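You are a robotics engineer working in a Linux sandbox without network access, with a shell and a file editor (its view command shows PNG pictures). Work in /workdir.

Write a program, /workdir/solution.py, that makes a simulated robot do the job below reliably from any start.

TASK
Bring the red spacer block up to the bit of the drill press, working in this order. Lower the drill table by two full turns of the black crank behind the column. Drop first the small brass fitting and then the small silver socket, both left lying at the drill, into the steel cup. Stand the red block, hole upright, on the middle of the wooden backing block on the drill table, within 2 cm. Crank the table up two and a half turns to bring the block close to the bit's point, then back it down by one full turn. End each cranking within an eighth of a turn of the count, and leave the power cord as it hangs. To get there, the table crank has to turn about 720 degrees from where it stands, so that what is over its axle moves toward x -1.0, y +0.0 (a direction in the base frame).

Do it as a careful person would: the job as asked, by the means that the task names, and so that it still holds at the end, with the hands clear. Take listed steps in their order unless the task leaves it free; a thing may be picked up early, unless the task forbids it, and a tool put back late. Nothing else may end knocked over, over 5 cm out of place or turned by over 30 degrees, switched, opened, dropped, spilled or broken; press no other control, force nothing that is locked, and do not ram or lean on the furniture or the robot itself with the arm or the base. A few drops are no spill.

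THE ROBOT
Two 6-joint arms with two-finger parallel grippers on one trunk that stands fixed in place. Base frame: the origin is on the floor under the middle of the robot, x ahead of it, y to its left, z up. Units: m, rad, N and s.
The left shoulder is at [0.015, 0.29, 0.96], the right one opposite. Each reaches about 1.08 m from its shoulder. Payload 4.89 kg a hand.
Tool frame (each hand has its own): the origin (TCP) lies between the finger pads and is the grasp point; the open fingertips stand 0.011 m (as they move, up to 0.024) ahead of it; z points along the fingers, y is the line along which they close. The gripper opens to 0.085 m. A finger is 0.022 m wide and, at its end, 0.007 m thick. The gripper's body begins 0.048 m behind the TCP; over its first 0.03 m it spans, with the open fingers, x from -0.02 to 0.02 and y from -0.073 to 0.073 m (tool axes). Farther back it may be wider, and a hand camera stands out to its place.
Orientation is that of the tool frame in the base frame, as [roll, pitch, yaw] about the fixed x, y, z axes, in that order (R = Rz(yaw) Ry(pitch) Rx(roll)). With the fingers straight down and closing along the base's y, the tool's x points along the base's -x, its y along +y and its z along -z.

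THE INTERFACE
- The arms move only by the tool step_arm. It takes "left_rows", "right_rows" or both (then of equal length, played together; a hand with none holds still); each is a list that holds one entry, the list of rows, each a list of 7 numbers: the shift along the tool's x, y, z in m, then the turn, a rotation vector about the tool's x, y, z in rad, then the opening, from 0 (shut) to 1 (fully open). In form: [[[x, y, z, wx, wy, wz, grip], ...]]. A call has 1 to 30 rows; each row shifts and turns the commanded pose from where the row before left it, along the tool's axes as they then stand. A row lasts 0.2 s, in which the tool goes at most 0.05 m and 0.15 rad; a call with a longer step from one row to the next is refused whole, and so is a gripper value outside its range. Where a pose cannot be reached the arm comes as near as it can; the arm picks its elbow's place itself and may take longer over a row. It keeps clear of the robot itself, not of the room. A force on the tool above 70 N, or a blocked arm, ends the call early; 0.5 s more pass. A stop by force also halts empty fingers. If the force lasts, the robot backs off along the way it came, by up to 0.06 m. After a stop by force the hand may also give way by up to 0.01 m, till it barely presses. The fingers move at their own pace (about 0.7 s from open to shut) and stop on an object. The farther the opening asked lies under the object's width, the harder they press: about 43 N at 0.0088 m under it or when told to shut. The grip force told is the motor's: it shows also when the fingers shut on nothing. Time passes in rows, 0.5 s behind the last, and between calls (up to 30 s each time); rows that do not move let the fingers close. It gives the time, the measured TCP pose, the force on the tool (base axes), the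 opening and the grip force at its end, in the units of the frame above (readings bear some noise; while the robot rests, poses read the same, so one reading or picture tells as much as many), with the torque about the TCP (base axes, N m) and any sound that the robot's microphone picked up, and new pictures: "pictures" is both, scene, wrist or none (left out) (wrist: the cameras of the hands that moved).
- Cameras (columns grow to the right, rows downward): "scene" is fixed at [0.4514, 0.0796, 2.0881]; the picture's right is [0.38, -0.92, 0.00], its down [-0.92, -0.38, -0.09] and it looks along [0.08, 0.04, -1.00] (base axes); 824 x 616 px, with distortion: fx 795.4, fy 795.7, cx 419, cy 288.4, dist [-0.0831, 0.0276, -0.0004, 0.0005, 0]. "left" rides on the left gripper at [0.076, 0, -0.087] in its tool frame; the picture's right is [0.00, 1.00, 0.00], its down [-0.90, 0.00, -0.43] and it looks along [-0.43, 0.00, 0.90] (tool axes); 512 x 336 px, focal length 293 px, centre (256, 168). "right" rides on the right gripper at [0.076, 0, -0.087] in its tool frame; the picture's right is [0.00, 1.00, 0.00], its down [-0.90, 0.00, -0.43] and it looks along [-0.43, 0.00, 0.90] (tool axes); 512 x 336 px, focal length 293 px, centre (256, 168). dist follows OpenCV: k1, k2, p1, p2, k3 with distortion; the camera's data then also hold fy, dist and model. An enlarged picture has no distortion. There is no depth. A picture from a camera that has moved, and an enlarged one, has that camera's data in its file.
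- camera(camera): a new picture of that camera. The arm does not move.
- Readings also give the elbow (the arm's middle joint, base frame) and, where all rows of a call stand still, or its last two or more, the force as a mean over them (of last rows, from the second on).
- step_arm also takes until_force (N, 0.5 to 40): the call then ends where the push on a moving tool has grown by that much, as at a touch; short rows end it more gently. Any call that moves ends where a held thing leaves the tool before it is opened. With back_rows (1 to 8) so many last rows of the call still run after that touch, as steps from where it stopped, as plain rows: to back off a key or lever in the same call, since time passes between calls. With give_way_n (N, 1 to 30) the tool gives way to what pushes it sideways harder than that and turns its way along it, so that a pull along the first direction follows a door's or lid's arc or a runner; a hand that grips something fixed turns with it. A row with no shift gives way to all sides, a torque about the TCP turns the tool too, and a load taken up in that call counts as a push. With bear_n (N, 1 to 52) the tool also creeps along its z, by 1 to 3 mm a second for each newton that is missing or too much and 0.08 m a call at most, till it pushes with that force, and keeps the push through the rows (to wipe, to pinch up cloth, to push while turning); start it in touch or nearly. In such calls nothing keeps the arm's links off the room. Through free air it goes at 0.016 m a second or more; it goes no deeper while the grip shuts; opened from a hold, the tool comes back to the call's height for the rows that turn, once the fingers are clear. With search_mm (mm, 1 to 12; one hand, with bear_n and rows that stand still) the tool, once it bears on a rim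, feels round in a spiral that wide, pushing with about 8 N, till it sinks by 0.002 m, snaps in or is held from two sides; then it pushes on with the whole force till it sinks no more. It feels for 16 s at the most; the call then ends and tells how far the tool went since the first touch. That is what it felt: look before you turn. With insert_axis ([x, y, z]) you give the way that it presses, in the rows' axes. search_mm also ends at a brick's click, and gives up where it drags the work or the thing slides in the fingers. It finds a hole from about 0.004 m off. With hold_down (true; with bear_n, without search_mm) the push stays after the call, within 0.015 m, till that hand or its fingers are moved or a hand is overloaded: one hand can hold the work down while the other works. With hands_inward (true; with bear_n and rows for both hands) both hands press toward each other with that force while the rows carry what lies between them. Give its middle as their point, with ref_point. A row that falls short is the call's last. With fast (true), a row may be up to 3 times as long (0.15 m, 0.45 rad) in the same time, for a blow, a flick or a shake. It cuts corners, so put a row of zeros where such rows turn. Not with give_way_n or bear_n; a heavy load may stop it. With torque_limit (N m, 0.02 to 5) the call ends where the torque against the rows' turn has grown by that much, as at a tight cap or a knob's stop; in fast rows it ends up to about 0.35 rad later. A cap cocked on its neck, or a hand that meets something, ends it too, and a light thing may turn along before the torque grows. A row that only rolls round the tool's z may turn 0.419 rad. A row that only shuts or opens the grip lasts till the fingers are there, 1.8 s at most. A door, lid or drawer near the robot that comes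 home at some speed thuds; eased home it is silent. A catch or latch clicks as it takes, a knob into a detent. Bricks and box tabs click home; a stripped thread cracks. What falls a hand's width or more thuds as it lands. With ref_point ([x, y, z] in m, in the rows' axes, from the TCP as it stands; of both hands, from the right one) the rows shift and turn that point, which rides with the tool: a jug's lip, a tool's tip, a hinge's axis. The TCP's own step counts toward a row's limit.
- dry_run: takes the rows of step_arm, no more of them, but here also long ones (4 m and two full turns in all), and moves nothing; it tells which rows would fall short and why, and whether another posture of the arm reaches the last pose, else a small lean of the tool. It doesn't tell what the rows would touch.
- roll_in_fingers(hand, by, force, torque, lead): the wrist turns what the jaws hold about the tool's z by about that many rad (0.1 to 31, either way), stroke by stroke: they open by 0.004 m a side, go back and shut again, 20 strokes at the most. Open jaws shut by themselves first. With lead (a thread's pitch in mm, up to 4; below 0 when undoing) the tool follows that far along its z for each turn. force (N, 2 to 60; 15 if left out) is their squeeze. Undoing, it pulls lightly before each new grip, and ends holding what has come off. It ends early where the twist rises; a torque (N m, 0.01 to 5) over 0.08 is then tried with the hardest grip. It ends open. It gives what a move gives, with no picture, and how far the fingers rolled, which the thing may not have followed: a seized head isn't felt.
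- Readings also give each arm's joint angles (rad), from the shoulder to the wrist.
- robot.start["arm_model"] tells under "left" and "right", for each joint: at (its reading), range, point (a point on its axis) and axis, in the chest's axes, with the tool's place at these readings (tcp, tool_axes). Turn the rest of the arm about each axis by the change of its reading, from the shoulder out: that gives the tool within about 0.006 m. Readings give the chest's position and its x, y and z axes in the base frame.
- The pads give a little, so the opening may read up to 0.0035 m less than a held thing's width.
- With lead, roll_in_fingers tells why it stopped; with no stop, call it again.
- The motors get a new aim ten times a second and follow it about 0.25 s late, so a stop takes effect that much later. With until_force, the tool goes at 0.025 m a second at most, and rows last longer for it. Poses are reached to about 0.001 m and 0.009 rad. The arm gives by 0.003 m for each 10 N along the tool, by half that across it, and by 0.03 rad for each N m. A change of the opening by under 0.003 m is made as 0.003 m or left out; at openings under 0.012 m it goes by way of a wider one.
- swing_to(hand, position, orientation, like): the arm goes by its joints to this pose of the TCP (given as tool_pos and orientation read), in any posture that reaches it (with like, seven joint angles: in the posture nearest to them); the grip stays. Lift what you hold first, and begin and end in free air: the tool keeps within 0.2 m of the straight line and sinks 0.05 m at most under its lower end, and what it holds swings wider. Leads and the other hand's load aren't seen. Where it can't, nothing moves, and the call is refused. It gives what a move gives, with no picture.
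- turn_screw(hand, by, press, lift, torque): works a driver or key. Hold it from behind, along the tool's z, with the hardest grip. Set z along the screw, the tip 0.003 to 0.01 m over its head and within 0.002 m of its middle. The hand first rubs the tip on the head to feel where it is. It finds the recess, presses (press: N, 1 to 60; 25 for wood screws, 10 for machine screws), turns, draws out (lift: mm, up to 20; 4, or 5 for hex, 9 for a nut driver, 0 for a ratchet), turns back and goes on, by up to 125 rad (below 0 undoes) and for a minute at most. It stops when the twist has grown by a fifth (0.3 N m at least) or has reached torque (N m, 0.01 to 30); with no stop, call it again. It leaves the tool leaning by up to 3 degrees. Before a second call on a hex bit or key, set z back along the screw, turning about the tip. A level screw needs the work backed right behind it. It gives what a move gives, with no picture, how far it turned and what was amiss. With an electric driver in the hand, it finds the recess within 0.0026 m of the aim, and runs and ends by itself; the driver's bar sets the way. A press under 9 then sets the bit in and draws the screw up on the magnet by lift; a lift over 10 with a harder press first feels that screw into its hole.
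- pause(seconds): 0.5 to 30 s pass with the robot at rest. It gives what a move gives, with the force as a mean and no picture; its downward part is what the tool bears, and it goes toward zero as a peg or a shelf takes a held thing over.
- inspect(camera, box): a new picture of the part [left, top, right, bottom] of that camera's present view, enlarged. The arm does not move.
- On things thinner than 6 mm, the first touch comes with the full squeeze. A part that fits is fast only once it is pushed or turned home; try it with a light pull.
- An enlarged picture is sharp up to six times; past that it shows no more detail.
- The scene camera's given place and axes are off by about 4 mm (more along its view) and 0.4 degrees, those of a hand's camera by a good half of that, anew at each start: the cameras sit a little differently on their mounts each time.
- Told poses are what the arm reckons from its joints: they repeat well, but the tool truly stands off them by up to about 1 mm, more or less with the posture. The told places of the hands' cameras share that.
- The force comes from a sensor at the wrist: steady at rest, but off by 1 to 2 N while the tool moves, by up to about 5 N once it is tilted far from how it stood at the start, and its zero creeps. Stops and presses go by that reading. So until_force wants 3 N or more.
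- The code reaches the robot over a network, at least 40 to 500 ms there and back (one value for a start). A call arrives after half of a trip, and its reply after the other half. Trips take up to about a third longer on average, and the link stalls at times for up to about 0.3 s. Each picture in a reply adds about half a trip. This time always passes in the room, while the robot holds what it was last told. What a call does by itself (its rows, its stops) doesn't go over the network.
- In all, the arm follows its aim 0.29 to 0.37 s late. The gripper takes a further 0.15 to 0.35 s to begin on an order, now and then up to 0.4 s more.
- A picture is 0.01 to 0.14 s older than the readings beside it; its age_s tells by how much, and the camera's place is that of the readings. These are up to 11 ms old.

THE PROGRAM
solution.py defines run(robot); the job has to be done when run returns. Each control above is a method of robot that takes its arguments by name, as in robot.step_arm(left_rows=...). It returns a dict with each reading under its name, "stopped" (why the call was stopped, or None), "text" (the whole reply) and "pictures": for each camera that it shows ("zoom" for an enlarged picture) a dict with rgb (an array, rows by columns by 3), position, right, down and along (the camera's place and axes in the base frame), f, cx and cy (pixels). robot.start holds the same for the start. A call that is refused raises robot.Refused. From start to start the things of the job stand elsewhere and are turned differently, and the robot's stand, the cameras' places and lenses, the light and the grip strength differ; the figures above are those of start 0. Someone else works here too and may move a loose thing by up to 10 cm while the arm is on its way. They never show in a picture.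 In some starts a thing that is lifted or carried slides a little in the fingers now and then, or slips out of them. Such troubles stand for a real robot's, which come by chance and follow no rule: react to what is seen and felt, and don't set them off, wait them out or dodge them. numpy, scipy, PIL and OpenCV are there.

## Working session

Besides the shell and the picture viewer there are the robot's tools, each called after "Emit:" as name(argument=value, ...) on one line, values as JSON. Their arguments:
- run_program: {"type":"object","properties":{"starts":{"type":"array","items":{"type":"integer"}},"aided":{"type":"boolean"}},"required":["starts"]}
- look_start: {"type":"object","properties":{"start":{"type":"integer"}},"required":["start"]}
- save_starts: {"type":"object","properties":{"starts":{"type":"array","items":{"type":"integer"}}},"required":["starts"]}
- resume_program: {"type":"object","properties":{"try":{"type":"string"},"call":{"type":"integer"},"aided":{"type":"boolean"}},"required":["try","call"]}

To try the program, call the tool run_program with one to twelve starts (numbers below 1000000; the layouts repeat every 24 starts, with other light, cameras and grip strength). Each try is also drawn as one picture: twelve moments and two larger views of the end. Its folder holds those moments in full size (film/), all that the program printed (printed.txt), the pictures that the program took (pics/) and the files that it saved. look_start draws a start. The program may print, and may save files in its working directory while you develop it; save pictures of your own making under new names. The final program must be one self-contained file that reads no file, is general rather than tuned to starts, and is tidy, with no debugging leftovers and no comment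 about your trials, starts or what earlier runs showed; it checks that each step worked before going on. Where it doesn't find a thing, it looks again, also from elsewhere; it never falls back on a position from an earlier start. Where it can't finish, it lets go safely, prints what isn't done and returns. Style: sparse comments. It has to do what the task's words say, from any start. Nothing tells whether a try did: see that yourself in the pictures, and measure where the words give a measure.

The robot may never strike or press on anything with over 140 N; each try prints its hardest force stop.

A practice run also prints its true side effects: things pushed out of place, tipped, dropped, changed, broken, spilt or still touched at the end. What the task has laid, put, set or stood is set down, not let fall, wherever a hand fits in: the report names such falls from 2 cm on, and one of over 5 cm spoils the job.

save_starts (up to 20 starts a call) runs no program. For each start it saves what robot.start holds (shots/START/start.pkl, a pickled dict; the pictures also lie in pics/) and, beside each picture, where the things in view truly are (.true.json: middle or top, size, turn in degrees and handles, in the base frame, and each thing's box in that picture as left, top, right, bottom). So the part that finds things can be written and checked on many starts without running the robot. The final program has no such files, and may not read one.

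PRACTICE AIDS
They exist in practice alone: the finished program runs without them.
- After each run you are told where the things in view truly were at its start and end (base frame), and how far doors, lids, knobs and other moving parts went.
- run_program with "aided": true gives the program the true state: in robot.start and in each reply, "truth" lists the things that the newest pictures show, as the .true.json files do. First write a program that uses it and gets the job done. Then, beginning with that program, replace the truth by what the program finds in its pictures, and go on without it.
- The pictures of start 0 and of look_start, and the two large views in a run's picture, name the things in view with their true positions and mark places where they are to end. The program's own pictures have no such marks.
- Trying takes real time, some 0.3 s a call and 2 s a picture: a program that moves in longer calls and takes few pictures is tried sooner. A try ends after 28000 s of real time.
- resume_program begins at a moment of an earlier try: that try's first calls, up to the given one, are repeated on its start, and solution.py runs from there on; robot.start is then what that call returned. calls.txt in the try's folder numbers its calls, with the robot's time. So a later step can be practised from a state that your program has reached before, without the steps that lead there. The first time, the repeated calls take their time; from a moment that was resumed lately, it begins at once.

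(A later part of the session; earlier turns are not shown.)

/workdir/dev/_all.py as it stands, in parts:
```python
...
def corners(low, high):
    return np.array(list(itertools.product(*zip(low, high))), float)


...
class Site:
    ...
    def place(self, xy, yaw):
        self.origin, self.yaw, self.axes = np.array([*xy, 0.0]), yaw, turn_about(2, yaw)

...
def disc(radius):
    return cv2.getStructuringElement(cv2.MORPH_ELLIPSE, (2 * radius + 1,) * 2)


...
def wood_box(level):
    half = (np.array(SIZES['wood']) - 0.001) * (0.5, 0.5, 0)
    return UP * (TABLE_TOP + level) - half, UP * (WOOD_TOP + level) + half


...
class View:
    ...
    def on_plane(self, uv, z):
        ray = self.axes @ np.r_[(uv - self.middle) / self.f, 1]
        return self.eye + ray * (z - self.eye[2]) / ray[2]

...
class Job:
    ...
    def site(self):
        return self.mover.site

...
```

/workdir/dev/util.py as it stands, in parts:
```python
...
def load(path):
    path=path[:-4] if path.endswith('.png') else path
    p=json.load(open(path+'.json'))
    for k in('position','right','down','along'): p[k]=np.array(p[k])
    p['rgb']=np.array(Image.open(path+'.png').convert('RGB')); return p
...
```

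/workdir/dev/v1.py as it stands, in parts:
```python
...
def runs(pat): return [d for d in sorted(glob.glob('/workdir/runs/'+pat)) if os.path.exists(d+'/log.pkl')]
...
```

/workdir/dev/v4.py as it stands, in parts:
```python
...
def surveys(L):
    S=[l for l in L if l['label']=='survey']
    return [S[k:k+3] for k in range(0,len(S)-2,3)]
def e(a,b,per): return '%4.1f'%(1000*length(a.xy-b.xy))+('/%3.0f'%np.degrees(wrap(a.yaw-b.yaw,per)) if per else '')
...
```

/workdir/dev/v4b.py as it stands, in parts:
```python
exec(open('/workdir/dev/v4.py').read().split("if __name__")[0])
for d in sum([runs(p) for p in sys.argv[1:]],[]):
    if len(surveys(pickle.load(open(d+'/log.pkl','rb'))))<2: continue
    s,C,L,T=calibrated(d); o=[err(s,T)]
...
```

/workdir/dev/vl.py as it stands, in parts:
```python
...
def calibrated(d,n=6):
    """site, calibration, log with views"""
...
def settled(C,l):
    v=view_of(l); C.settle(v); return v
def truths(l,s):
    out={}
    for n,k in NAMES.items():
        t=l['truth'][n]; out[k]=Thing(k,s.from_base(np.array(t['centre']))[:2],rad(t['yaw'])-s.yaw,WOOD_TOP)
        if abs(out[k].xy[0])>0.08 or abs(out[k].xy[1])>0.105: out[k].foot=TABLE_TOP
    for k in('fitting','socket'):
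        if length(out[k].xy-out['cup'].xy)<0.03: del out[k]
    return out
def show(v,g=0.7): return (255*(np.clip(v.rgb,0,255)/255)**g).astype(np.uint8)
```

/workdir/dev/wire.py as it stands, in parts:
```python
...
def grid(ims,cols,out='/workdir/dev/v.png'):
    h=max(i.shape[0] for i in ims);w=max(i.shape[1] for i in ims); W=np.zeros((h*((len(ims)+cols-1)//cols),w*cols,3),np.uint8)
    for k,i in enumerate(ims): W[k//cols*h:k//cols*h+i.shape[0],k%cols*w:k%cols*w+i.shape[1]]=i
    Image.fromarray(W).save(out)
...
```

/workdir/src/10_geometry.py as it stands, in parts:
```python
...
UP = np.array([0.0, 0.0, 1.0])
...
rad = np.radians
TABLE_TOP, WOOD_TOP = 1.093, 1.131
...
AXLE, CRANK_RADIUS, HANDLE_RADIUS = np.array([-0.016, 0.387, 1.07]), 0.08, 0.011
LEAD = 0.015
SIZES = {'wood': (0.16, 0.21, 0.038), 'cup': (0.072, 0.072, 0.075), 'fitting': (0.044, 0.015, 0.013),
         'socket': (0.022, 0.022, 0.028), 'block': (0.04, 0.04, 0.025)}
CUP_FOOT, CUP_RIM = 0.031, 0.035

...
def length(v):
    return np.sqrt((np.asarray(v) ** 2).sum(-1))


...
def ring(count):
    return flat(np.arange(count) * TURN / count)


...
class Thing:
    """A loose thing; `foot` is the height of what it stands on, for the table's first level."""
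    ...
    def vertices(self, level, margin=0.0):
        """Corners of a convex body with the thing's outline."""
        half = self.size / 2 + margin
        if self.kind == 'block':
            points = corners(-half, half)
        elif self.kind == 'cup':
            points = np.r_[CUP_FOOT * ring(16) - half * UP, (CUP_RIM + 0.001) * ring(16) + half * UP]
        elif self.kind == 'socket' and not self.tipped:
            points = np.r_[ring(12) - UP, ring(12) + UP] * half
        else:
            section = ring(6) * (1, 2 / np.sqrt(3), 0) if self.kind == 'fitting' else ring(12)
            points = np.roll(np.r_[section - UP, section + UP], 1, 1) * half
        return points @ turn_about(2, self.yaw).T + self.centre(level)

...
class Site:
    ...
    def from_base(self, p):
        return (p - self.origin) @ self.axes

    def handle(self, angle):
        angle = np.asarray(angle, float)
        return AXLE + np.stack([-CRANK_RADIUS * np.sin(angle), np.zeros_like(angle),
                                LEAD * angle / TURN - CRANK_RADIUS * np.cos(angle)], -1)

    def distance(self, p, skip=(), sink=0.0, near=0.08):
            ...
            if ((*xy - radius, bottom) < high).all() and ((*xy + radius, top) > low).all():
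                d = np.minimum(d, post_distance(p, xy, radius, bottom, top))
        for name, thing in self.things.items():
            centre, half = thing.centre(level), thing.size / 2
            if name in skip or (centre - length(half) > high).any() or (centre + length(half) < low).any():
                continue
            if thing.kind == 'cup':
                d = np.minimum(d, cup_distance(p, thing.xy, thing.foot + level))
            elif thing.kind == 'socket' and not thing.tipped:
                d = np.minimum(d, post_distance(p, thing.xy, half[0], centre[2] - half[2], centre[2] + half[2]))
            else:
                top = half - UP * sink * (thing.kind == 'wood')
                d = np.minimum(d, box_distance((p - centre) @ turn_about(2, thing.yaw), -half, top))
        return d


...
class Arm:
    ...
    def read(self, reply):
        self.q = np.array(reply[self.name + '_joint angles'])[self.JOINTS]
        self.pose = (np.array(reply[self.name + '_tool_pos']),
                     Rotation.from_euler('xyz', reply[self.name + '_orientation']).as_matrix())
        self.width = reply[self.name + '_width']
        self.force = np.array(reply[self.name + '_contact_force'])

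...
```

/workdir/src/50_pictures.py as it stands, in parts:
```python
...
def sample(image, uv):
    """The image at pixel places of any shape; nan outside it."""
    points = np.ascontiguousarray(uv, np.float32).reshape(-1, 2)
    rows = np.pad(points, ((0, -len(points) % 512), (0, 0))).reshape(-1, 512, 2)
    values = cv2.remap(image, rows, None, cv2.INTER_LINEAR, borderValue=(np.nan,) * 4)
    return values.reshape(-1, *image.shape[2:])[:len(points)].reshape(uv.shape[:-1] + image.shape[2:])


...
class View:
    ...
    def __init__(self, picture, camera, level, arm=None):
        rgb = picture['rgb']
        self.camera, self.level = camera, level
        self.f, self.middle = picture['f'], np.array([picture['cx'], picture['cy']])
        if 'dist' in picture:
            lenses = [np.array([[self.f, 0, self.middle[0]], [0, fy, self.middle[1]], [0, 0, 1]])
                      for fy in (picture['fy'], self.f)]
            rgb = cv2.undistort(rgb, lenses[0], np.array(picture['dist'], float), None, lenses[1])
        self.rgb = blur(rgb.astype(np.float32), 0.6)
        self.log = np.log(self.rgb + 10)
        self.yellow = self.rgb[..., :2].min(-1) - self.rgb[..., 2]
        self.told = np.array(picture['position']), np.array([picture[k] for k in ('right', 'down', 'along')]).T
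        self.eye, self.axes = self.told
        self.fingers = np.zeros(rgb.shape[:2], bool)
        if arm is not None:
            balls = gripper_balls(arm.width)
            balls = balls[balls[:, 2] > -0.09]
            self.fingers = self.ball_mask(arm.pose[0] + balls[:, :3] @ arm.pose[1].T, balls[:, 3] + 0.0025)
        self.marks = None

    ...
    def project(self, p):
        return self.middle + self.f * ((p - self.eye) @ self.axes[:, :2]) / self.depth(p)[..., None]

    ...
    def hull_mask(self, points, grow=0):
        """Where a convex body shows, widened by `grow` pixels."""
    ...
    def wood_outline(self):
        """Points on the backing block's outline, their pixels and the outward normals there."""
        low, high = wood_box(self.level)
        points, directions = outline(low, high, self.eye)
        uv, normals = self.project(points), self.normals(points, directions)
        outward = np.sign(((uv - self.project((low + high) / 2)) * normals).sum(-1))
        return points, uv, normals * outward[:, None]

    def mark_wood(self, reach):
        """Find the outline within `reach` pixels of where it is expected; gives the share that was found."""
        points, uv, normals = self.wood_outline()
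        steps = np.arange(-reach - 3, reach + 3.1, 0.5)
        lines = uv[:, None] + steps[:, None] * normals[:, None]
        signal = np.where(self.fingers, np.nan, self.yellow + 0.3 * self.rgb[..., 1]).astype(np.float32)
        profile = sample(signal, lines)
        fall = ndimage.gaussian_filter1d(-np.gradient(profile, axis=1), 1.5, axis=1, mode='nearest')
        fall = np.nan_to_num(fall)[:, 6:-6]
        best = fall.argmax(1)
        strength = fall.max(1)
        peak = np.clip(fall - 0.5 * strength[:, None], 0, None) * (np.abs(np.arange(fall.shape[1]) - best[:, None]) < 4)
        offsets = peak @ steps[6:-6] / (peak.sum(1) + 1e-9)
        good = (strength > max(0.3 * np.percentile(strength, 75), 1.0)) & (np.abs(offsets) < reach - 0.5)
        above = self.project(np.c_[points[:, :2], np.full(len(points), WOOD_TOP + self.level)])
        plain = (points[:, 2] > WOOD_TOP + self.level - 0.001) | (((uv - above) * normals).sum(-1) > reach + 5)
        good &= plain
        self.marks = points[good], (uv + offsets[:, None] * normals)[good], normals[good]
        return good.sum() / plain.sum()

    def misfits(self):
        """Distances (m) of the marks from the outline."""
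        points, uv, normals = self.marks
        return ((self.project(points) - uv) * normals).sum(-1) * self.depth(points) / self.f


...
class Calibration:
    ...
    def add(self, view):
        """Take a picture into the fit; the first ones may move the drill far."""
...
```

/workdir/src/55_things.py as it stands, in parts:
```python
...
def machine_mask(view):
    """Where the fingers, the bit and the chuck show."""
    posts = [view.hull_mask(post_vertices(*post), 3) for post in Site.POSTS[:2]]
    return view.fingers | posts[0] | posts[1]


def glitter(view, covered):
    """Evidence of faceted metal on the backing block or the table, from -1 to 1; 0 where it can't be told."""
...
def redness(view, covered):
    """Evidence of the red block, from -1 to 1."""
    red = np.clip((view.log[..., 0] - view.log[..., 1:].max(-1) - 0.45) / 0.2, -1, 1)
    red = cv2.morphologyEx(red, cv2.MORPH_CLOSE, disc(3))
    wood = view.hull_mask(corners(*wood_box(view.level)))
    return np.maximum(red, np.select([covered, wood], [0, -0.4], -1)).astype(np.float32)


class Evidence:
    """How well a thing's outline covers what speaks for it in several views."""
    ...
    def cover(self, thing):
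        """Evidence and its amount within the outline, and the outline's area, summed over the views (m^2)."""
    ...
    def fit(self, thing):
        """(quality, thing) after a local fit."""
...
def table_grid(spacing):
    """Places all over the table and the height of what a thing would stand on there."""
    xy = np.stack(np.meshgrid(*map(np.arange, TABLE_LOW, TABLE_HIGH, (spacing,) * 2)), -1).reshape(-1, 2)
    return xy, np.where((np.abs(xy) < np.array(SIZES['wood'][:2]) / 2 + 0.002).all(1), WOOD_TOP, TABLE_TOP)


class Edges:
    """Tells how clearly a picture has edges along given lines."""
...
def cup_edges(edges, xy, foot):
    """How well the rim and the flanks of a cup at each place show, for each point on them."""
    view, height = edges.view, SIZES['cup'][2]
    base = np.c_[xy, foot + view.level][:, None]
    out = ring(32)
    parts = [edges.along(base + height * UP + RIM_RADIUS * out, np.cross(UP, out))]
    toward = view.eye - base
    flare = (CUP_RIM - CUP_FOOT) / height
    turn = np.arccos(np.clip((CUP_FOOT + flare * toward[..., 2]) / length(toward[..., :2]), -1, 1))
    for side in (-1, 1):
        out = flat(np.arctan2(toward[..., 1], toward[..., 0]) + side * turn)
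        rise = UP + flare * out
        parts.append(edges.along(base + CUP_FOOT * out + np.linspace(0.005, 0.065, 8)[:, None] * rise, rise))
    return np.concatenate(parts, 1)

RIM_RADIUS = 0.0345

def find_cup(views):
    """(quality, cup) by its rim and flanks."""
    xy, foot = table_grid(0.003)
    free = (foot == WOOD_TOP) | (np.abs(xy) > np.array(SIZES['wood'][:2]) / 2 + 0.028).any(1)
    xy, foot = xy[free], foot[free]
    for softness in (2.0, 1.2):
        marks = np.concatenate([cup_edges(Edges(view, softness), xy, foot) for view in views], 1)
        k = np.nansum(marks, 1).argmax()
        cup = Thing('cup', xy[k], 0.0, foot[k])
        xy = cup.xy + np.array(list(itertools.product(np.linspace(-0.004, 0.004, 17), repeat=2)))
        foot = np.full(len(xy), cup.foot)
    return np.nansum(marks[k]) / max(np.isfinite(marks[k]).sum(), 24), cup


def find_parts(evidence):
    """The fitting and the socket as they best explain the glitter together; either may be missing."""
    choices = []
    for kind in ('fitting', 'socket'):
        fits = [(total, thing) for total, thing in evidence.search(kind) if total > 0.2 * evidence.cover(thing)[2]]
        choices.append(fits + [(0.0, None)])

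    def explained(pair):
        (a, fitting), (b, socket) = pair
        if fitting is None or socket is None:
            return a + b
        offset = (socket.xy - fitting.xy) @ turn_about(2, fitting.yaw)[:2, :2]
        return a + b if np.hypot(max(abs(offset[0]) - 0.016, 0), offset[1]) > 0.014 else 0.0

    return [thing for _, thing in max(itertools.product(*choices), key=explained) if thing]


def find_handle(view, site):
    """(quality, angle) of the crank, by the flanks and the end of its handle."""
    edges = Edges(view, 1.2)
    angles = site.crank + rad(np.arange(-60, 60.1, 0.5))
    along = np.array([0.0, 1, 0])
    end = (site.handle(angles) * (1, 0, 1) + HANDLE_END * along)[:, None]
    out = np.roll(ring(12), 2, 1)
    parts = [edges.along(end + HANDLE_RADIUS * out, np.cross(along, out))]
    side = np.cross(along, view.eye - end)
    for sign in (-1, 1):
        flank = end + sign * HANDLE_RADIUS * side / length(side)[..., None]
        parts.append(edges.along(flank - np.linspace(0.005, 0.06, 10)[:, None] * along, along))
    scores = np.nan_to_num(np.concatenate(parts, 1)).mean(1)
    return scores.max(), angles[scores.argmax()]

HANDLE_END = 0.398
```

View /workdir/dev/v.png

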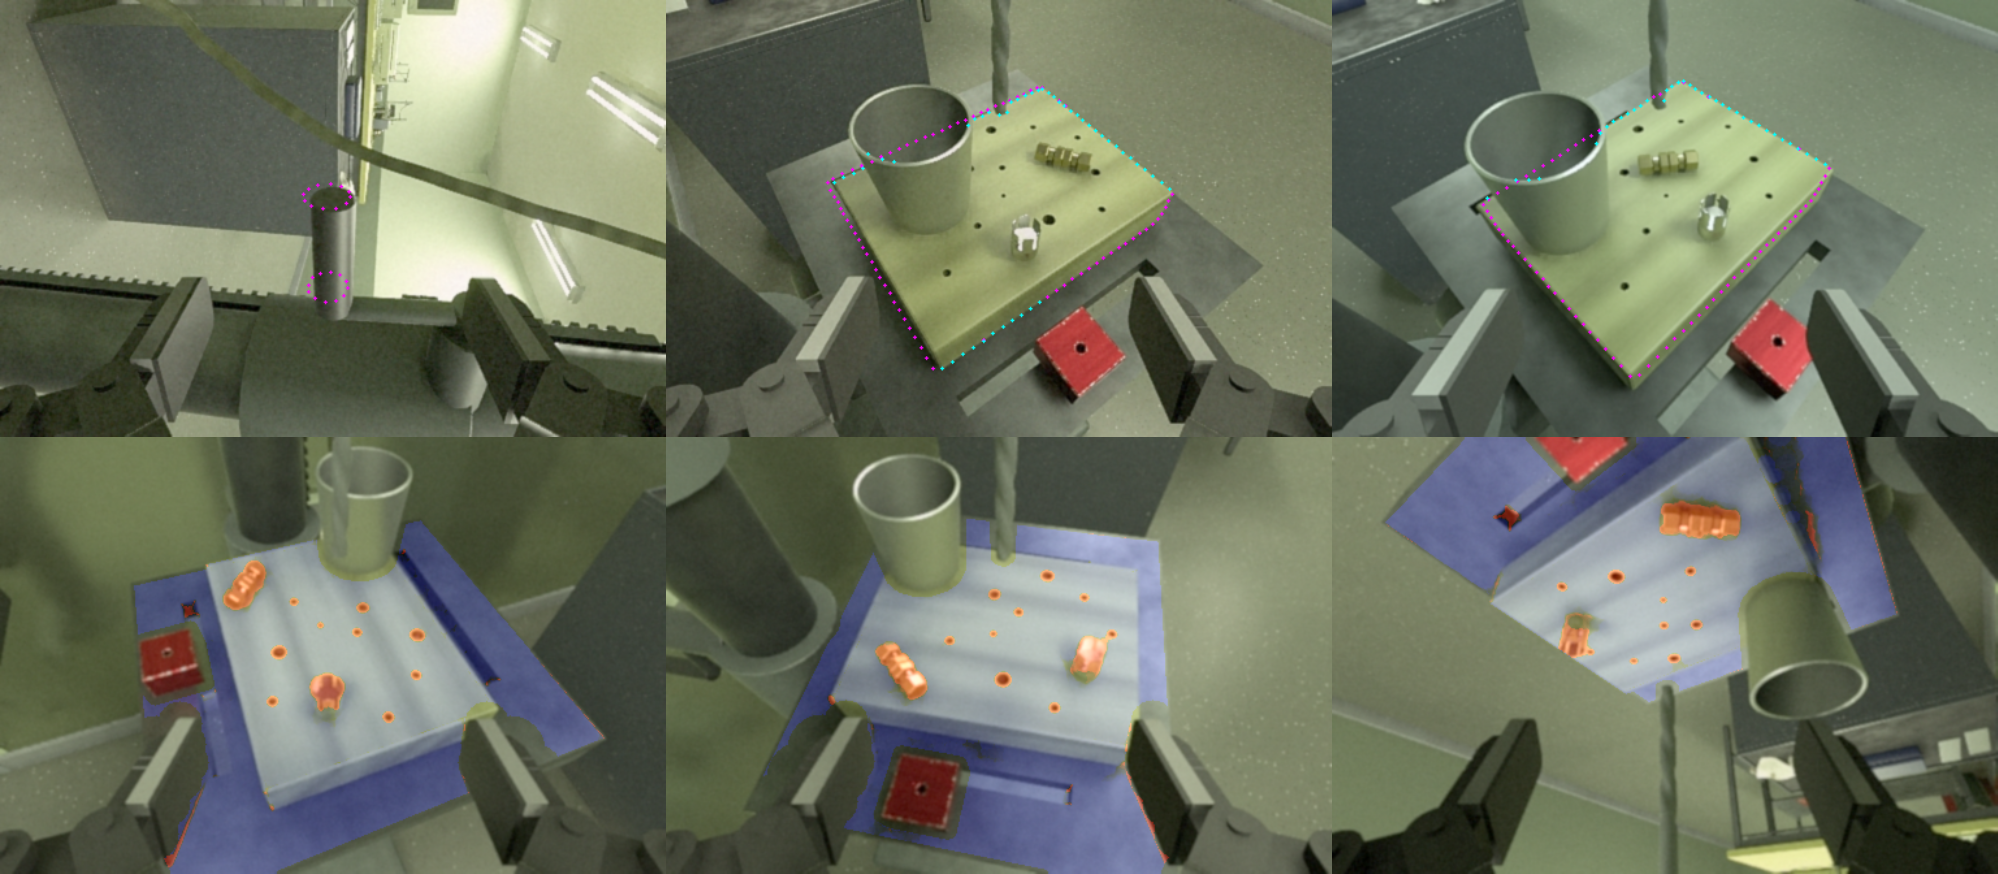

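```bash
cd /workdir; python3 - <<'EOF'
p='/workdir/src/50_pictures.py'; s=open(p).read()
a=s.index("    def mark_wood"); b=s.index("    def misfits")
s=s[:a]+'''    def mark_wood(self, reach):
        """Find the outline within `reach` pixels of where it is expected; gives the share that was found."""
        points, uv, normals = self.wood_outline()
        top = WOOD_TOP + self.level
        sides = ((uv - self.project(np.c_[points[:, :2], np.full(len(points), top)])) * normals).sum(-1)
        inward = np.where(points[:, 2] < top - 0.001, np.minimum(reach, sides - 4), reach)
        steps = np.arange(-reach - 3, reach + 3.1, 0.5)
        signal = np.where(self.fingers, np.nan, self.yellow + 0.3 * self.rgb[..., 1]).astype(np.float32)
        profile = sample(signal, uv[:, None] + steps[:, None] * normals[:, None])
        fall = ndimage.gaussian_filter1d(-np.gradient(profile, axis=1), 1.5, axis=1, mode='nearest')
        steps = steps[6:-6]
        fall = np.nan_to_num(fall)[:, 6:-6] * (steps >= -inward[:, None])
        best, strength = steps[fall.argmax(1)], fall.max(1)
        peak = np.clip(fall - 0.5 * strength[:, None], 0, None) * (np.abs(steps - best[:, None]) < 2)
        offsets = peak @ steps / (peak.sum(1) + 1e-9)
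        plain = inward > 1.5
        good = plain & (strength > max(0.25 * np.percentile(strength, 75), 0.7)) & (best > 0.5 - inward) & (best < reach)
        self.marks = points[good], (uv + offsets[:, None] * normals)[good], normals[good]
        return good.sum() / plain.sum()

'''+s[b:]
s=s.replace("balls[:, 3] + 0.0025)","balls[:, 3] + 0.004)")
open(p,'w').write(s)
p='/workdir/src/10_geometry.py'; s=open(p).read()
s=s.replace('''        elif self.kind == 'socket' and not self.tipped:
            points = np.r_[ring(12) - UP, ring(12) + UP] * half
        else:
            section = ring(6) * (1, 2 / np.sqrt(3), 0) if self.kind == 'fitting' else ring(12)
''','''        elif self.kind == 'socket':
            points = np.r_[ring(12) - 0.6 * UP, ring(12) + UP] * half     # its foot mirrors what it stands on
        else:
            section = ring(6) * (1, 2 / np.sqrt(3), 0)
''').replace("elif thing.kind == 'socket' and not thing.tipped:","elif thing.kind == 'socket':")
s=s.replace("CUP_FOOT, CUP_RIM = 0.031, 0.035","CUP_FOOT, CUP_RIM = 0.031, 0.035").replace("LEAD = 0.015","HANDLE_END, LEAD = 0.398, 0.015")
open(p,'w').write(s)
p='/workdir/src/40_grasps.py'; s=open(p).read()
s=s.replace("if thing.kind == 'socket' and not thing.tipped:","if thing.kind == 'socket':"); open(p,'w').write(s)
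p='/workdir/src/55_things.py'; s=open(p).read()
s=s.replace("\nRIM_RADIUS = 0.0345\n","\n").replace("RIM_RADIUS","CUP_RIM").replace("\nHANDLE_END = 0.398\n","")
a=s.index("def find_cup"); b=s.index("def find_parts")
s=s[:a]+'''def find_cup(views, near=None):
    """(quality, cup) by its rim and flanks, anywhere or close to the cup `near`; quality is nan if it can't show."""
    cup = near
    if near is None:
        xy, foot = table_grid(0.003)
        free = (foot == WOOD_TOP) | (np.abs(xy) > np.array(SIZES['wood'][:2]) / 2 + 0.028).any(1)
        scores = sum(np.nansum(cup_edges(Edges(view, 2.0), xy[free], foot[free]), 1) for view in views)
        cup = Thing('cup', xy[free][scores.argmax()], 0.0, foot[free][scores.argmax()])
    xy = cup.xy + np.array(list(itertools.product(np.linspace(-0.005, 0.005, 21), repeat=2)))
    marks = np.concatenate([cup_edges(Edges(view, 1.2), xy, np.full(len(xy), cup.foot)) for view in views], 1)
    k = np.nansum(marks, 1).argmax()
    seen = np.isfinite(marks).sum(1)
    return np.nansum(marks[k]) / seen[k] if seen.min() >= 12 else np.nan, replace(cup, xy=xy[k])


'''+s[b:]
a=s.index("def find_handle")
s=s[:a]+'''def find_handle(view, site):
    """(quality, angle) of the crank, by the flanks and the end of its handle; the expected angle is favoured."""
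    edges = Edges(view, 1.2)
    changes = rad(np.arange(-60, 61))
    slack = np.array(list(itertools.product(np.linspace(-0.003, 0.003, 7), repeat=2))) @ view.axes[:, :2].T
    along = np.array([0.0, 1, 0])
    end = ((site.handle(site.crank + changes) * (1, 0, 1) + HANDLE_END * along)[:, None] + slack)[..., None, :]
    out = np.roll(ring(12), 2, 1)
    parts = [edges.along(end + HANDLE_RADIUS * out, np.cross(along, out))]
    side = np.cross(along, view.eye - end)
    for sign in (-1, 1):
        flank = end + sign * HANDLE_RADIUS * side / length(side)[..., None]
        parts.append(edges.along(flank - np.linspace(0.005, 0.06, 10)[:, None] * along, along))
    scores = np.nan_to_num(np.concatenate(parts, -1)).mean(-1).max(1)
    best = (scores - np.minimum(0.6 * np.abs(changes), 0.15)).argmax()
    return scores[best], site.crank + changes[best]
'''
open(p,'w').write(s)
EOF
rm runs/*/calib.pkl; sed -i "s/s.crank=l\['crank'\]+0.3; q,a=find_handle(settled(C,l),s); o+=.*/s.crank=l['crank']; v=settled(C,l); q,a=find_handle(v,s); s.crank+=0.5; a2=find_handle(v,s)[1]; s.crank+=2; tr=l['truth']['table crank']['now']; o+=['%.2f:%.0f:%.0f'%(q,np.degrees(a)-tr,np.degrees(a2)-tr)]/" dev/v4b.py
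cat > dev/v11.py <<'EOF'
exec(open('/workdir/dev/v4.py').read().split("if __name__")[0])
for d in sum([runs(p) for p in sys.argv[1:]],[]):
    if len(surveys(pickle.load(open(d+'/log.pkl','rb'))))<2: continue
    s,C,L,T=calibrated(d); o=[]; seen=set(); last=None
    for l in [l for l in L if l['label'].startswith('confirm')]:
        name=l['label'][8:]; first=name not in seen; seen.add(name); prev,last=last,name
        if not(first and name!='cup' or name=='cup' and prev in('fitting','socket')): continue
        v=settled(C,l); th=truths(l,s) if name!='cup' else {'cup':Thing('cup',s.from_base(np.array(l['truth']['oil cup']['centre']))[:2])}
        q,c=find_cup([v],th['cup']); null=max(np.nan_to_num(find_cup([v],replace(th['cup'],xy=th['cup'].xy+0.02*u[:2]))[0]) for u in ring(4))
        o+=['|'+name[0],'c%.2f/%.2f'%(q,null)]+[e(c,th['cup'],0)]*(name=='cup')
        if name=='cup': continue
        cov=machine_mask(v)|v.hull_mask(th['cup'].vertices(v.level),4)
        E=Evidence([v],[redness(v,cov)],0) if name=='block' else Evidence([v],[glitter(v,cov|v.hull_mask(th['block'].vertices(v.level),5))],0.0015)
        c=E.cover(th[name]); t,f=E.fit(th[name]); o+=['%.2f(%.2f)+%.2f'%(c[0]/c[2],c[1]/c[2],(t-c[0])/c[2]),e(f,th[name],0)]
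    print(d[-3:],*o,flush=True)
EOF
export OMP_NUM_THREADS=1; (python3 dev/v4b.py '012*'; python3 dev/v11.py '012*') > dev/o1.txt 2>&1 & (python3 dev/v4b.py '010*' '007_start5' '007_start6'; python3 dev/v11.py '010*') > dev/o2.txt 2>&1; wait; cat dev/o1.txt dev/o2.txt | sed 's/  */ /g; s/0\././g'
```

```text
193 [-.2 .5 .2] |.78 |.78 c 1.2 f 1.7/ 1 .91 s .4 .59 |.76 s .6 .63 |.76 |.76 b 1.3/ -2 .73:0:-2 .78:-4:-2 .75:-3:-5 .74:3:2 .74:3:1 .76:2:3
196 [.6 .5 .1] |.73 |.71 c 5.4 f 5.6/ 1 .87 s 1.6 .60 |.69 s 1.7 .65 |.71 |.72 b 3.3/ 2 .75:0:1 .87:-1:-1 .87:-1:-1
197 [ .3 -.8 . ] |.73 |.73 c 1.8 f 2.9/-10 .93 s 1.2 .59 |.79 s 1.0 .61 |.79 |.79 b 1.9/ 1 .74:0:-1 .87:-4:-4 .86:-3:-4
198 [-.9 -.4 -.3] |.77 |.74 c 2.7 f 4.8/ 1 .87 s 1.4 .50 |.72 s 1.2 .56 |.71 |.75 b .8/ 2 .64:0:-5 .69:-2:-2 .71:-2:-3
200 [-.7 .4 .1] |.78 |.77 c .5 f .9/ 1 .78 s 1.9 .37 |.79 s 1.5 .50 |.77 |.77 b 1.3/ -0 .82:0:1 .80:-4:-4 .81:-3:-3 .78:1:1 .75:1:1 .73:-2:5
201 [.2 .4 .1] |.68 |.78 c 2.5 f 2.1/ 0 .77 s 1.8 .53 |.78 s 1.3 .51 |.79 |.79 b 1.4/ -1 .68:0:-2 .75:-4:-3 .76:-2:-3
204 [.7 .1 .3] |.76 |.77 c 1.9 f 1.9/ 4 .87 s 1.4 .58 |.79 s 1.0 .60 |.79 .69:0:-3 .78:-3:-3
205 [ .1 -1.4 -.1] |.70 |.77 c 1.6 f 1.5/ -1 .82 s .7 .61 |.79 s 1.2 .65 |.80 |.78 b 2.1/ 2 .76:0:-0 .86:-2:-2 .86:-1:-3 .78:-0:-3 .79:-0:-3 .81:-4:3
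207 [-.2 .7 -. ] |.76 |.78 c .7 f 1.6/ 1 .79 s 3.0 .59 |.77 s 2.5 .62 |.74 |.78 b .7/ 1 .73:0:-4 .83:-2:-4 .79:-2:-4 .76:4:2 .78:4:4 .79:-2:4
208 [-.1 .7 . ] |.72 |.73 c 1.8 f 1.8/ 1 .84 s .2 .60 |.74 s .4 .62 |.74 |.73 b 1.9/ -3 .81:-1:-0 .77:-2:-4 .77:-1:-3
210 [-.5 -.4 .1] |.69 |.71 c 1.1 f 1.6/ 1 .90 s 1.8 .56 |.68 s 1.5 .59 .76:0:-2 .77:-5:-5
215 [-.7 .3 -.1] |.76 |.78 c 2.0 f .9/ 4 .89 s 2.6 .64 |.78 s 1.7 .65 |.78 |.78 b 1.1/ -3 .65:-1:-2 .76:-3:-2 .76:-2:-5 .57:2:1 .56:2:1 .75:-3:4
193 |f c.50/.13 .70(.76)+.13 4.0 |c c.88/.29 2.1 |s cnan/.16 .60(.90)+.16 3.3 |c c.02/.36 5.1 |b cnan/.00 .73(.92)+.06 2.1
196 |f c.52/.27 .81(.90)+.11 2.5 |c c.87/.19 2.2 |s c.56/.20 .63(.93)+.19 5.0 |c c.04/.23 5.3 |b cnan/.00 .75(.93)+.14 3.2
197 |f c.44/.28 .46(.50)+.04 3.9 |c c.89/.40 1.6 |s cnan/.13 .68(.87)+.08 2.4 |c c-.03/.34 2.2 |b cnan/.00 .67(.92)+.07 4.4
198 |f cnan/.00 .06(.81)+.23 4.0 |c c.72/.18 5.8 |s c.76/.21 .35(.70)+.20 4.7 |c cnan/.41 1.4 |b c.38/.41 .44(.74)+.22 7.4
200 |f cnan/.00 .50(.66)+.13 5.2 |c c.73/.27 2.5 |s c.82/.24 .46(.81)+.06 3.8 |c cnan/.00 5.0 |b cnan/.00 .78(.89)+.05 2.2
201 |f c.42/.22 .79(.85)+.06 4.8 |c c.82/.24 1.8 |s c.63/.33 -.02(.70)+.10 3.7 |c cnan/.25 2.5 |b c.38/.32 .49(.72)+.15 5.1
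204 |f cnan/.00 .85(.90)+.04 2.3 |c cnan/.25 2.8 |s c.70/.19 .56(.88)+.10 3.4 |c c.04/.64 3.0 |b c.42/.30 .58(.75)+.07 5.1
205 |f c.80/.28 .89(.92)+.09 2.9 |c c-.19/.40 5.0 |s c.61/.28 .38(.72)+.12 3.1 |c c-.06/.47 4.5 |b cnan/.00 .80(.88)+.04 1.3
207 |f c.75/.36 .85(.90)+.06 2.1 |c c.31/.21 3.0 |s cnan/.00 .53(.92)+.13 6.9 |c c.79/.22 4.3 |b c.47/.49 .49(.76)+.10 .6
208 |f c.40/.43 .89(.91)+.03 2.5 |c c.86/.40 4.6 |s c.79/.19 .60(.89)+.05 2.2 |c cnan/.00 4.3 |b cnan/.00 .76(.89)+.04 1.5
210 |f c.83/.29 .81(.88)+.08 1.5 |c c-.17/.39 2.0 |s c.80/.17 .28(.79)+.02 2.8
215 |f c.77/.19 .86(.92)+.07 2.2 |c c.91/.34 1.8 |s c.45/.16 .00(.01)+.02 2.7 |c c.82/.47 1.6 |b cnan/.00 .76(.90)+.01 .8
100 [-.2 .5 -. ] |.73 |.75 c .9 f 1.2/ 2 .83 s 1.0 .59 |.75 s 1.0 .62 |.75 |.76 b 1.9/ -2 .78:0:-2 .88:-3:-4 .84:-2:-3 .78:1:2 .78:1:2 .77:-4:3
107 [ .1 .2 -.4] |.80 |.82 c 2.6 f .5/ 0 .87 s 2.3 .65 |.82 s 2.2 .66 |.82 |.82 b 1.7/ -2 .76:0:-0 .80:-1:-1 .80:-1:-1 .74:0:-1 .74:0:-1 .74:-3:1
t22 [-.3 .6 .1] |.75 |.75 c 1.4 f .5/ 3 .59 s 2.0 .46 |.76 f .9/ 1 .61 s 2.1 .49 |.77 s 2.1 .53 |.75 b 1.0/ 0 |.74 .72:0:-2 .78:-3:-4 .78:-2:-4 .70:2:-0 .71:2:1 .74:-4:4
t23 [-.9 -.1 -.1] |.76 |.76 c 2.5 f .6/ 3 .88 s 1.9 .58 .65:0:-4 .80:-4:-3
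rt3 [-.5 -.4 . ] |.75 |.79 c 1.2 f .9/ -5 .90 s 1.4 .51 |.79 s 1.5 .47 |.76 |.80 b .7/ 5 .72:0:-2 .80:-3:-5 .79:-2:-5 .74:1:-1 .71:1:3 .74:-3:6
rt5 [-1.3 .4 -.1] |.73 |.74 c .9 f 4.2/-11 .86 s 2.0 .53 .80:-1:-1 .81:-3:-5
rt6 [-.1 1.4 .2] |.79 |.80 c 2.0 f 3.3/ -1 .89 s 1.0 .58 .67:0:-3 .71:-1:-4
100 |f c.36/.19 .58(.77)+.13 4.3 |c c.79/.18 2.1 |s c.69/.15 .56(.86)+.11 3.7 |c c.09/.48 2.2 |b cnan/.00 .77(.95)+.08 2.6
107 |f c.36/.23 .24(.45)+.09 .9 |c c.83/.39 1.1 |s c.82/.25 .54(.82)+.11 3.6 |c cnan/.00 1.6 |b cnan/.00 .77(.89)+.04 2.0
t22 |f cnan/.09 .54(.54)+.13 8.6 |c c.72/.12 2.5 |s c.75/.13 .35(.85)+.01 .7 |c cnan/.00 6.0 |b cnan/.00 .80(.93)+.04 1.5
t23
rt3 |f cnan/.11 .48(.55)+.27 13.9 |c c.72/.27 2.1 |s c.80/.18 .29(.76)+.11 3.7 |c c.19/.32 6.7 |b cnan/.00 .78(.88)+.07 1.8
```

```bash
cd /workdir; cat > dev/v10.py <<'EOF'
exec(open('/workdir/dev/v4.py').read().split("if __name__")[0])
ims=[]
for d,k in(('196',2),('196',0),('198',2),('198',0)):
  s,C,L,T=calibrated('/workdir/runs/012_start'+d); print((C.mounts*1000).round(1)); l=surveys(L)[1][k]
  v=settled(C,l); v.mark_wood(8); z=3; im=cv2.resize(show(v),None,fx=z,fy=z,interpolation=cv2.INTER_CUBIC)
  def dot(p,c): cv2.circle(im,((p+0.5)*z-0.5).round().astype(int).tolist(),2,c,-1)
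  for p in v.wood_outline()[1]: dot(p,(255,0,255))
  for p in v.marks[1]: dot(p,(0,255,255))
  for x in truths(l,s).values(): cv2.polylines(im,[cv2.convexHull((((v.project(x.vertices(v.level))+0.5)*z-0.5)*16).astype(np.int32))],True,(255,0,0),1,cv2.LINE_AA,4)
  ims.append(im[100:940,250:1220])
grid(ims,2)
EOF
OMP_NUM_THREADS=1 python3 dev/v10.py
```

```text
[[-2.4 -0.3 -0.1 -0.4 -2.  -0.3]
 [ 1.6  2.6 -1.4 -1.9  1.5  0.1]]
[[-2.4 -0.3 -0.1 -0.4 -2.  -0.3]
 [ 1.6  2.6 -1.4 -1.9  1.5  0.1]]
[[ 1.5  0.  -1.2  0.4  1.6  0.3]
 [ 1.8 -2.2  0.1  2.1  1.3  0. ]]
[[ 1.5  0.  -1.2  0.4  1.6  0.3]
 [ 1.8 -2.2  0.1  2.1  1.3  0. ]]
```

View /workdir/dev/v.png

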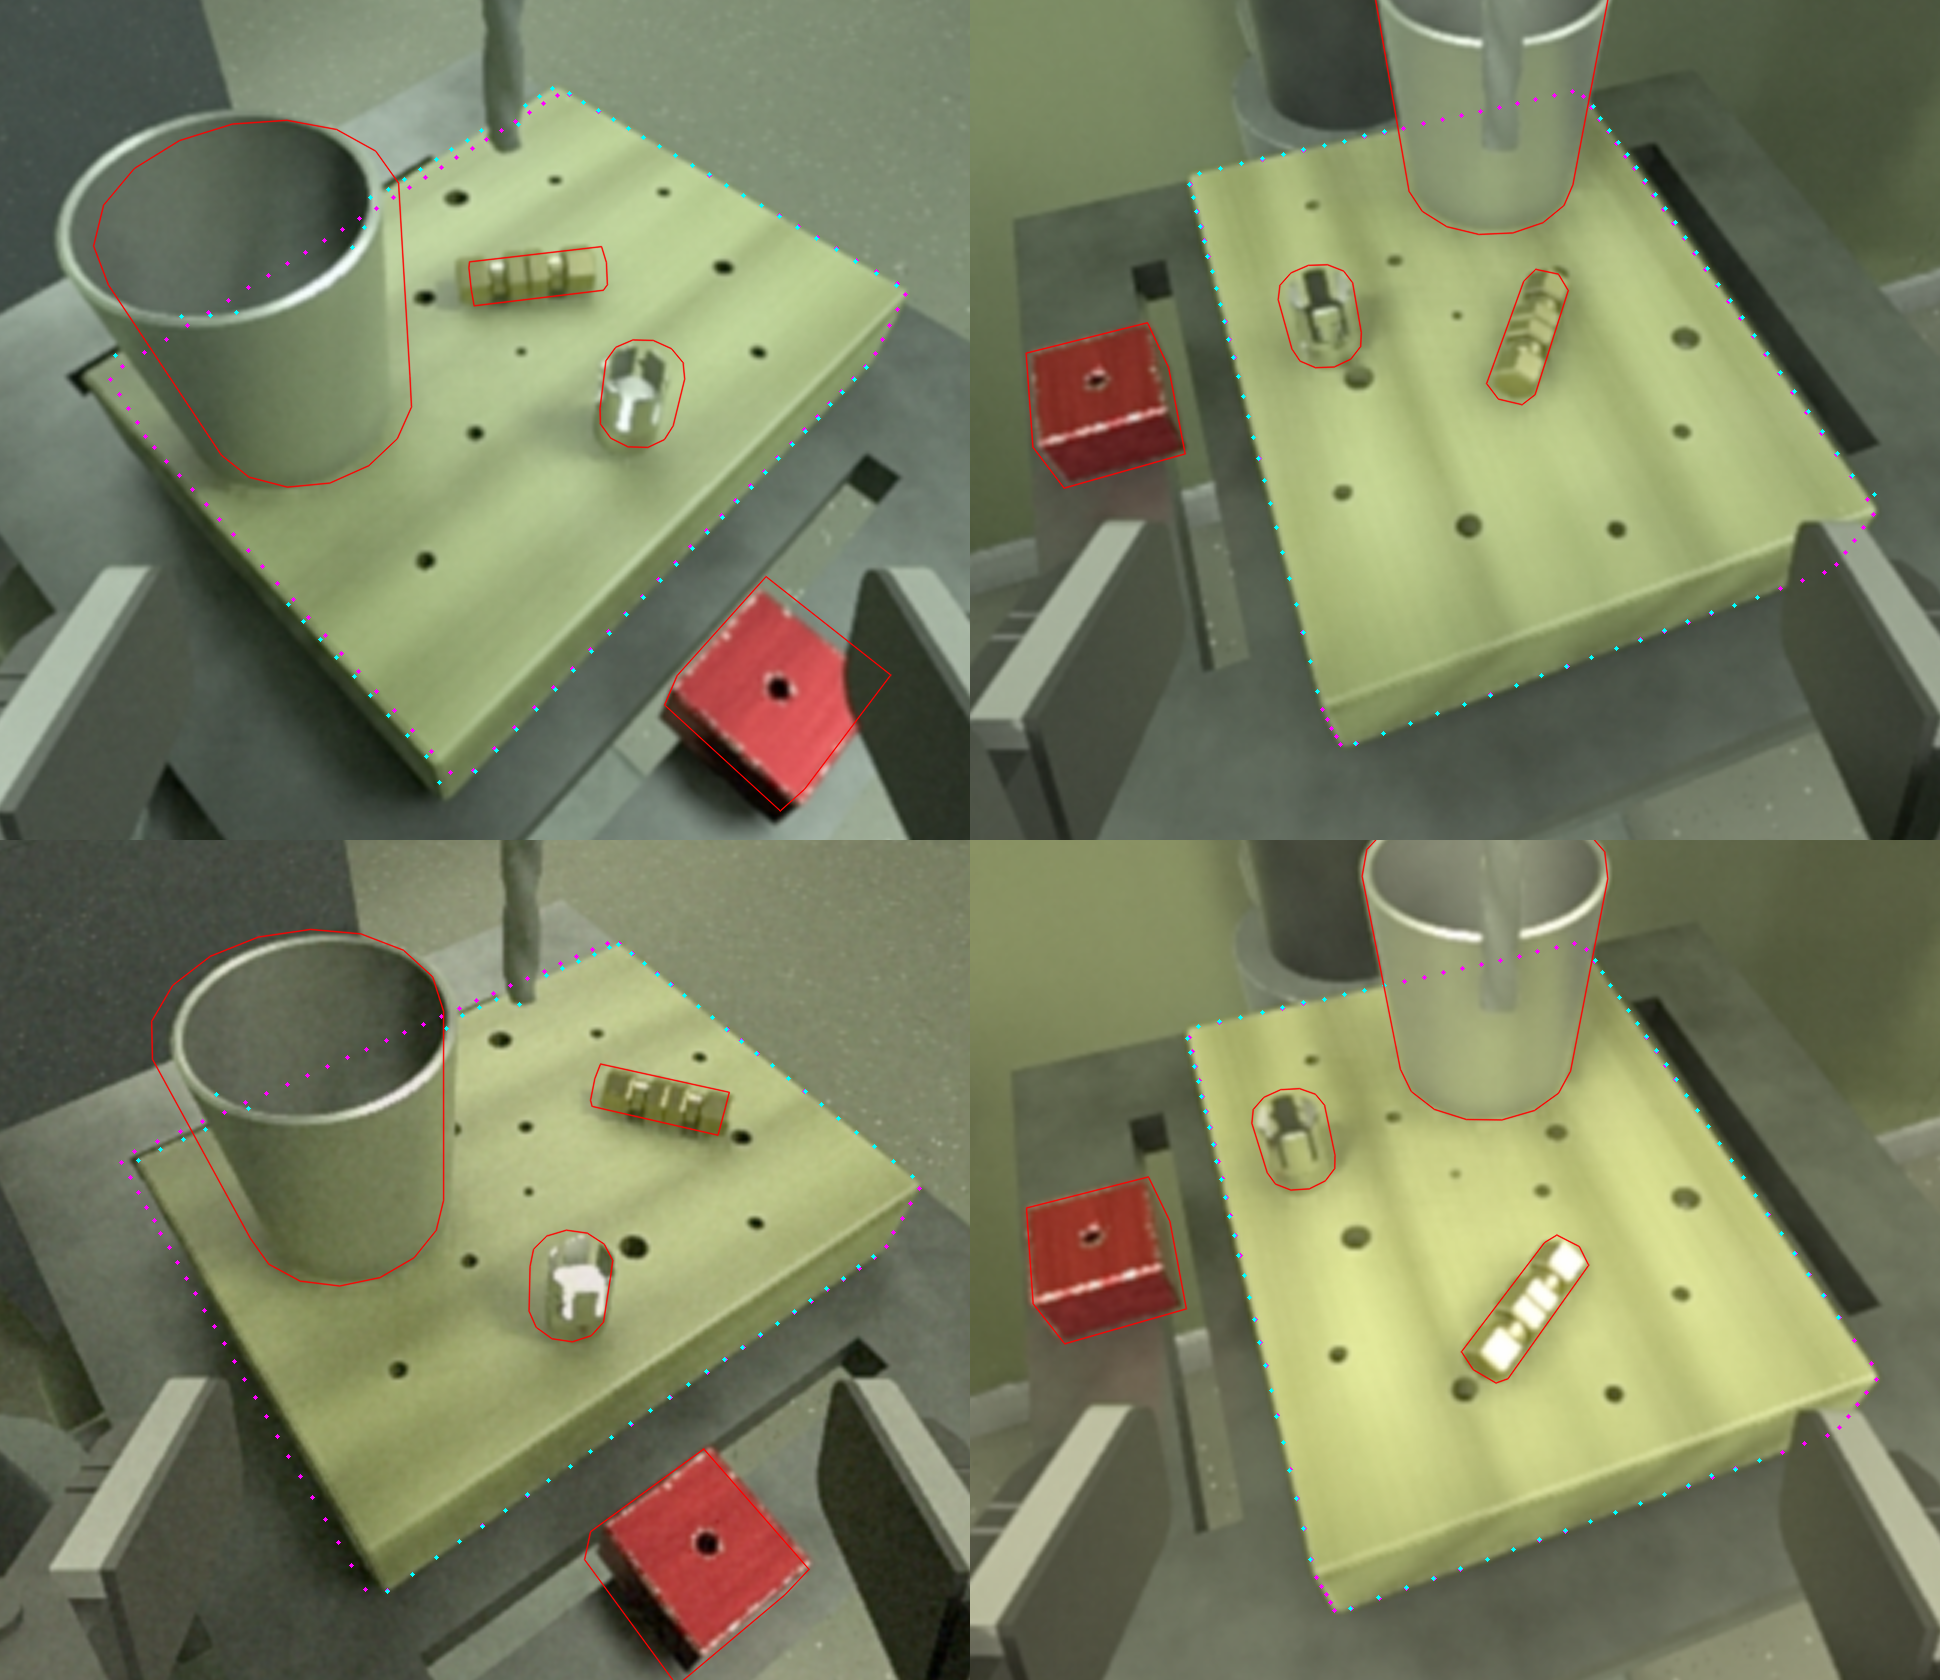

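```bash
cd /workdir; cat > dev/v12.py <<'EOF'
exec(open('/workdir/dev/v4.py').read().split("if __name__")[0])
def holes(v):
    g=v.log[...,1]; bh=cv2.morphologyEx(g,cv2.MORPH_BLACKHAT,disc(8)); box=corners(*wood_box(v.level))
    top=v.hull_mask(box[box[:,2]>WOOD_TOP+v.level-0.001],-5)
    lab,n=ndimage.label(bh>0.3); out=[]
    for k in range(1,n+1):
        m=lab==k
        if 3<m.sum()<150 and top[m].all(): out.append(np.array(ndimage.center_of_mass(m*bh))[::-1])
    return np.array(out)
R=[]
for d in runs('012*'):
    s,C,L,T=calibrated(d); s.place(T.origin[:2],T.yaw); S=surveys(L)
    if len(S)<4: continue
    C.mounts*=0
    R.append((d,[settled(C,l) for l in S[3]]))
P=np.array([v.on_plane(u,WOOD_TOP+v.level)[:2] for d,V in R for v in V for u in holes(v)])
H=[]
for p in P:
    if not any(length(p-h)<0.012 for h in H) and (length(P-p)<0.005).sum()>12: H.append(np.median(P[length(P-p)<0.008],0))
H=np.array(H); print(len(H))
for it in range(2):
  new=[]
  for d,V in R:
    o=[]
    for v in V:
        U=holes(v); X=np.c_[H,np.full(len(H),WOOD_TOP+v.level)]; e0,a0,f0=v.eye,v.axes,v.f
        k=length(v.project(X)[None]-U[:,None]); ok=k.min(1)<10; X=X[k.argmin(1)[ok]]; idx=k.argmin(1)[ok]; U=U[ok]
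        def res(x):
            v.eye=e0+a0@x[:3]; v.axes=a0@Rotation.from_rotvec(x[3:6]).as_matrix(); v.f=f0*(1+x[6])
            return np.r_[(v.project(X)-U).ravel()/0.3,x[:3]/0.005,x[3:6]/0.005,x[6]/0.03]
        x=optimize.least_squares(res,np.zeros(7),loss='soft_l1').x; r=res(x)
        new+=[(i,v.on_plane(u,WOOD_TOP+v.level)[:2]) for i,u in zip(idx,U)]
        v.eye,v.axes,v.f=e0,a0,f0
        o+=[v.camera[0],(x*1000).round().astype(int),'%.2f'%np.median(np.abs(r[:-7])*0.3)]
    if it: print(d[-3:],*o)
  H=np.array([np.median([p for i,p in new if i==k],0) for k in range(len(H))])
EOF
OMP_NUM_THREADS=1 python3 dev/v12.py | sed 's/  */ /g'
```

```text
11
193 r [-2 -3 0 -3 2 3 -2] 0.05 r [-1 -3 1 0 3 0 -2] 0.05 r [-2 -2 0 1 2 0 1] 0.04
196 r [ 1 2 0 -6 2 1 -4] 0.06 r [ 1 3 0 -2 3 -1 -2] 0.06 l [ 1 -1 6 -1 3 -3 13] 0.08
197 r [ 0 1 0 0 3 0 -2] 0.05 r [ 0 1 1 1 2 -1 -3] 0.04 l [ 0 -1 -1 -4 0 0 -2] 0.04
198 r [ 2 -4 0 -1 1 -5 3] 0.05 r [ 2 -3 1 0 2 -7 2] 0.04 l [-1 -1 -3 -3 -2 -2 -9] 0.03
200 r [ 0 -3 -2 -4 2 -1 -12] 0.07 r [ 0 -2 -1 0 3 -3 -15] 0.06 r [-1 -2 -4 -2 5 -3 -3] 0.05
201 r [-1 -2 0 -4 1 2 3] 0.06 r [ 0 -1 0 -2 1 1 5] 0.05 l [ 3 -1 1 -1 -1 2 6] 0.05
204 r [ 0 -1 -1 -4 1 7 0] 0.08 r [ 1 0 0 -2 1 4 -2] 0.04 l [-1 0 2 -4 1 0 5] 0.04
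205 r [ 1 0 2 0 -2 -2 4] 0.03 r [ 0 1 2 2 0 -3 6] 0.05 l [-1 0 2 -2 -3 -1 8] 0.05
207 r [ 2 -1 -3 -3 2 0 -6] 0.05 r [ 2 0 -1 0 1 -2 -10] 0.04 l [ 2 -1 -2 -3 0 3 -8] 0.06
208 l [ 3 -1 0 -1 3 0 8] 0.04 l [ 2 0 1 -2 4 -2 7] 0.06 l [ 3 0 1 -2 2 -2 7] 0.04
215 r [ -1 -1 -1 -4 -1 -1 -10] 0.07 r [-2 -1 -2 0 -1 -2 -5] 0.06 l [ 1 3 1 -2 -2 -3 4] 0.03
```

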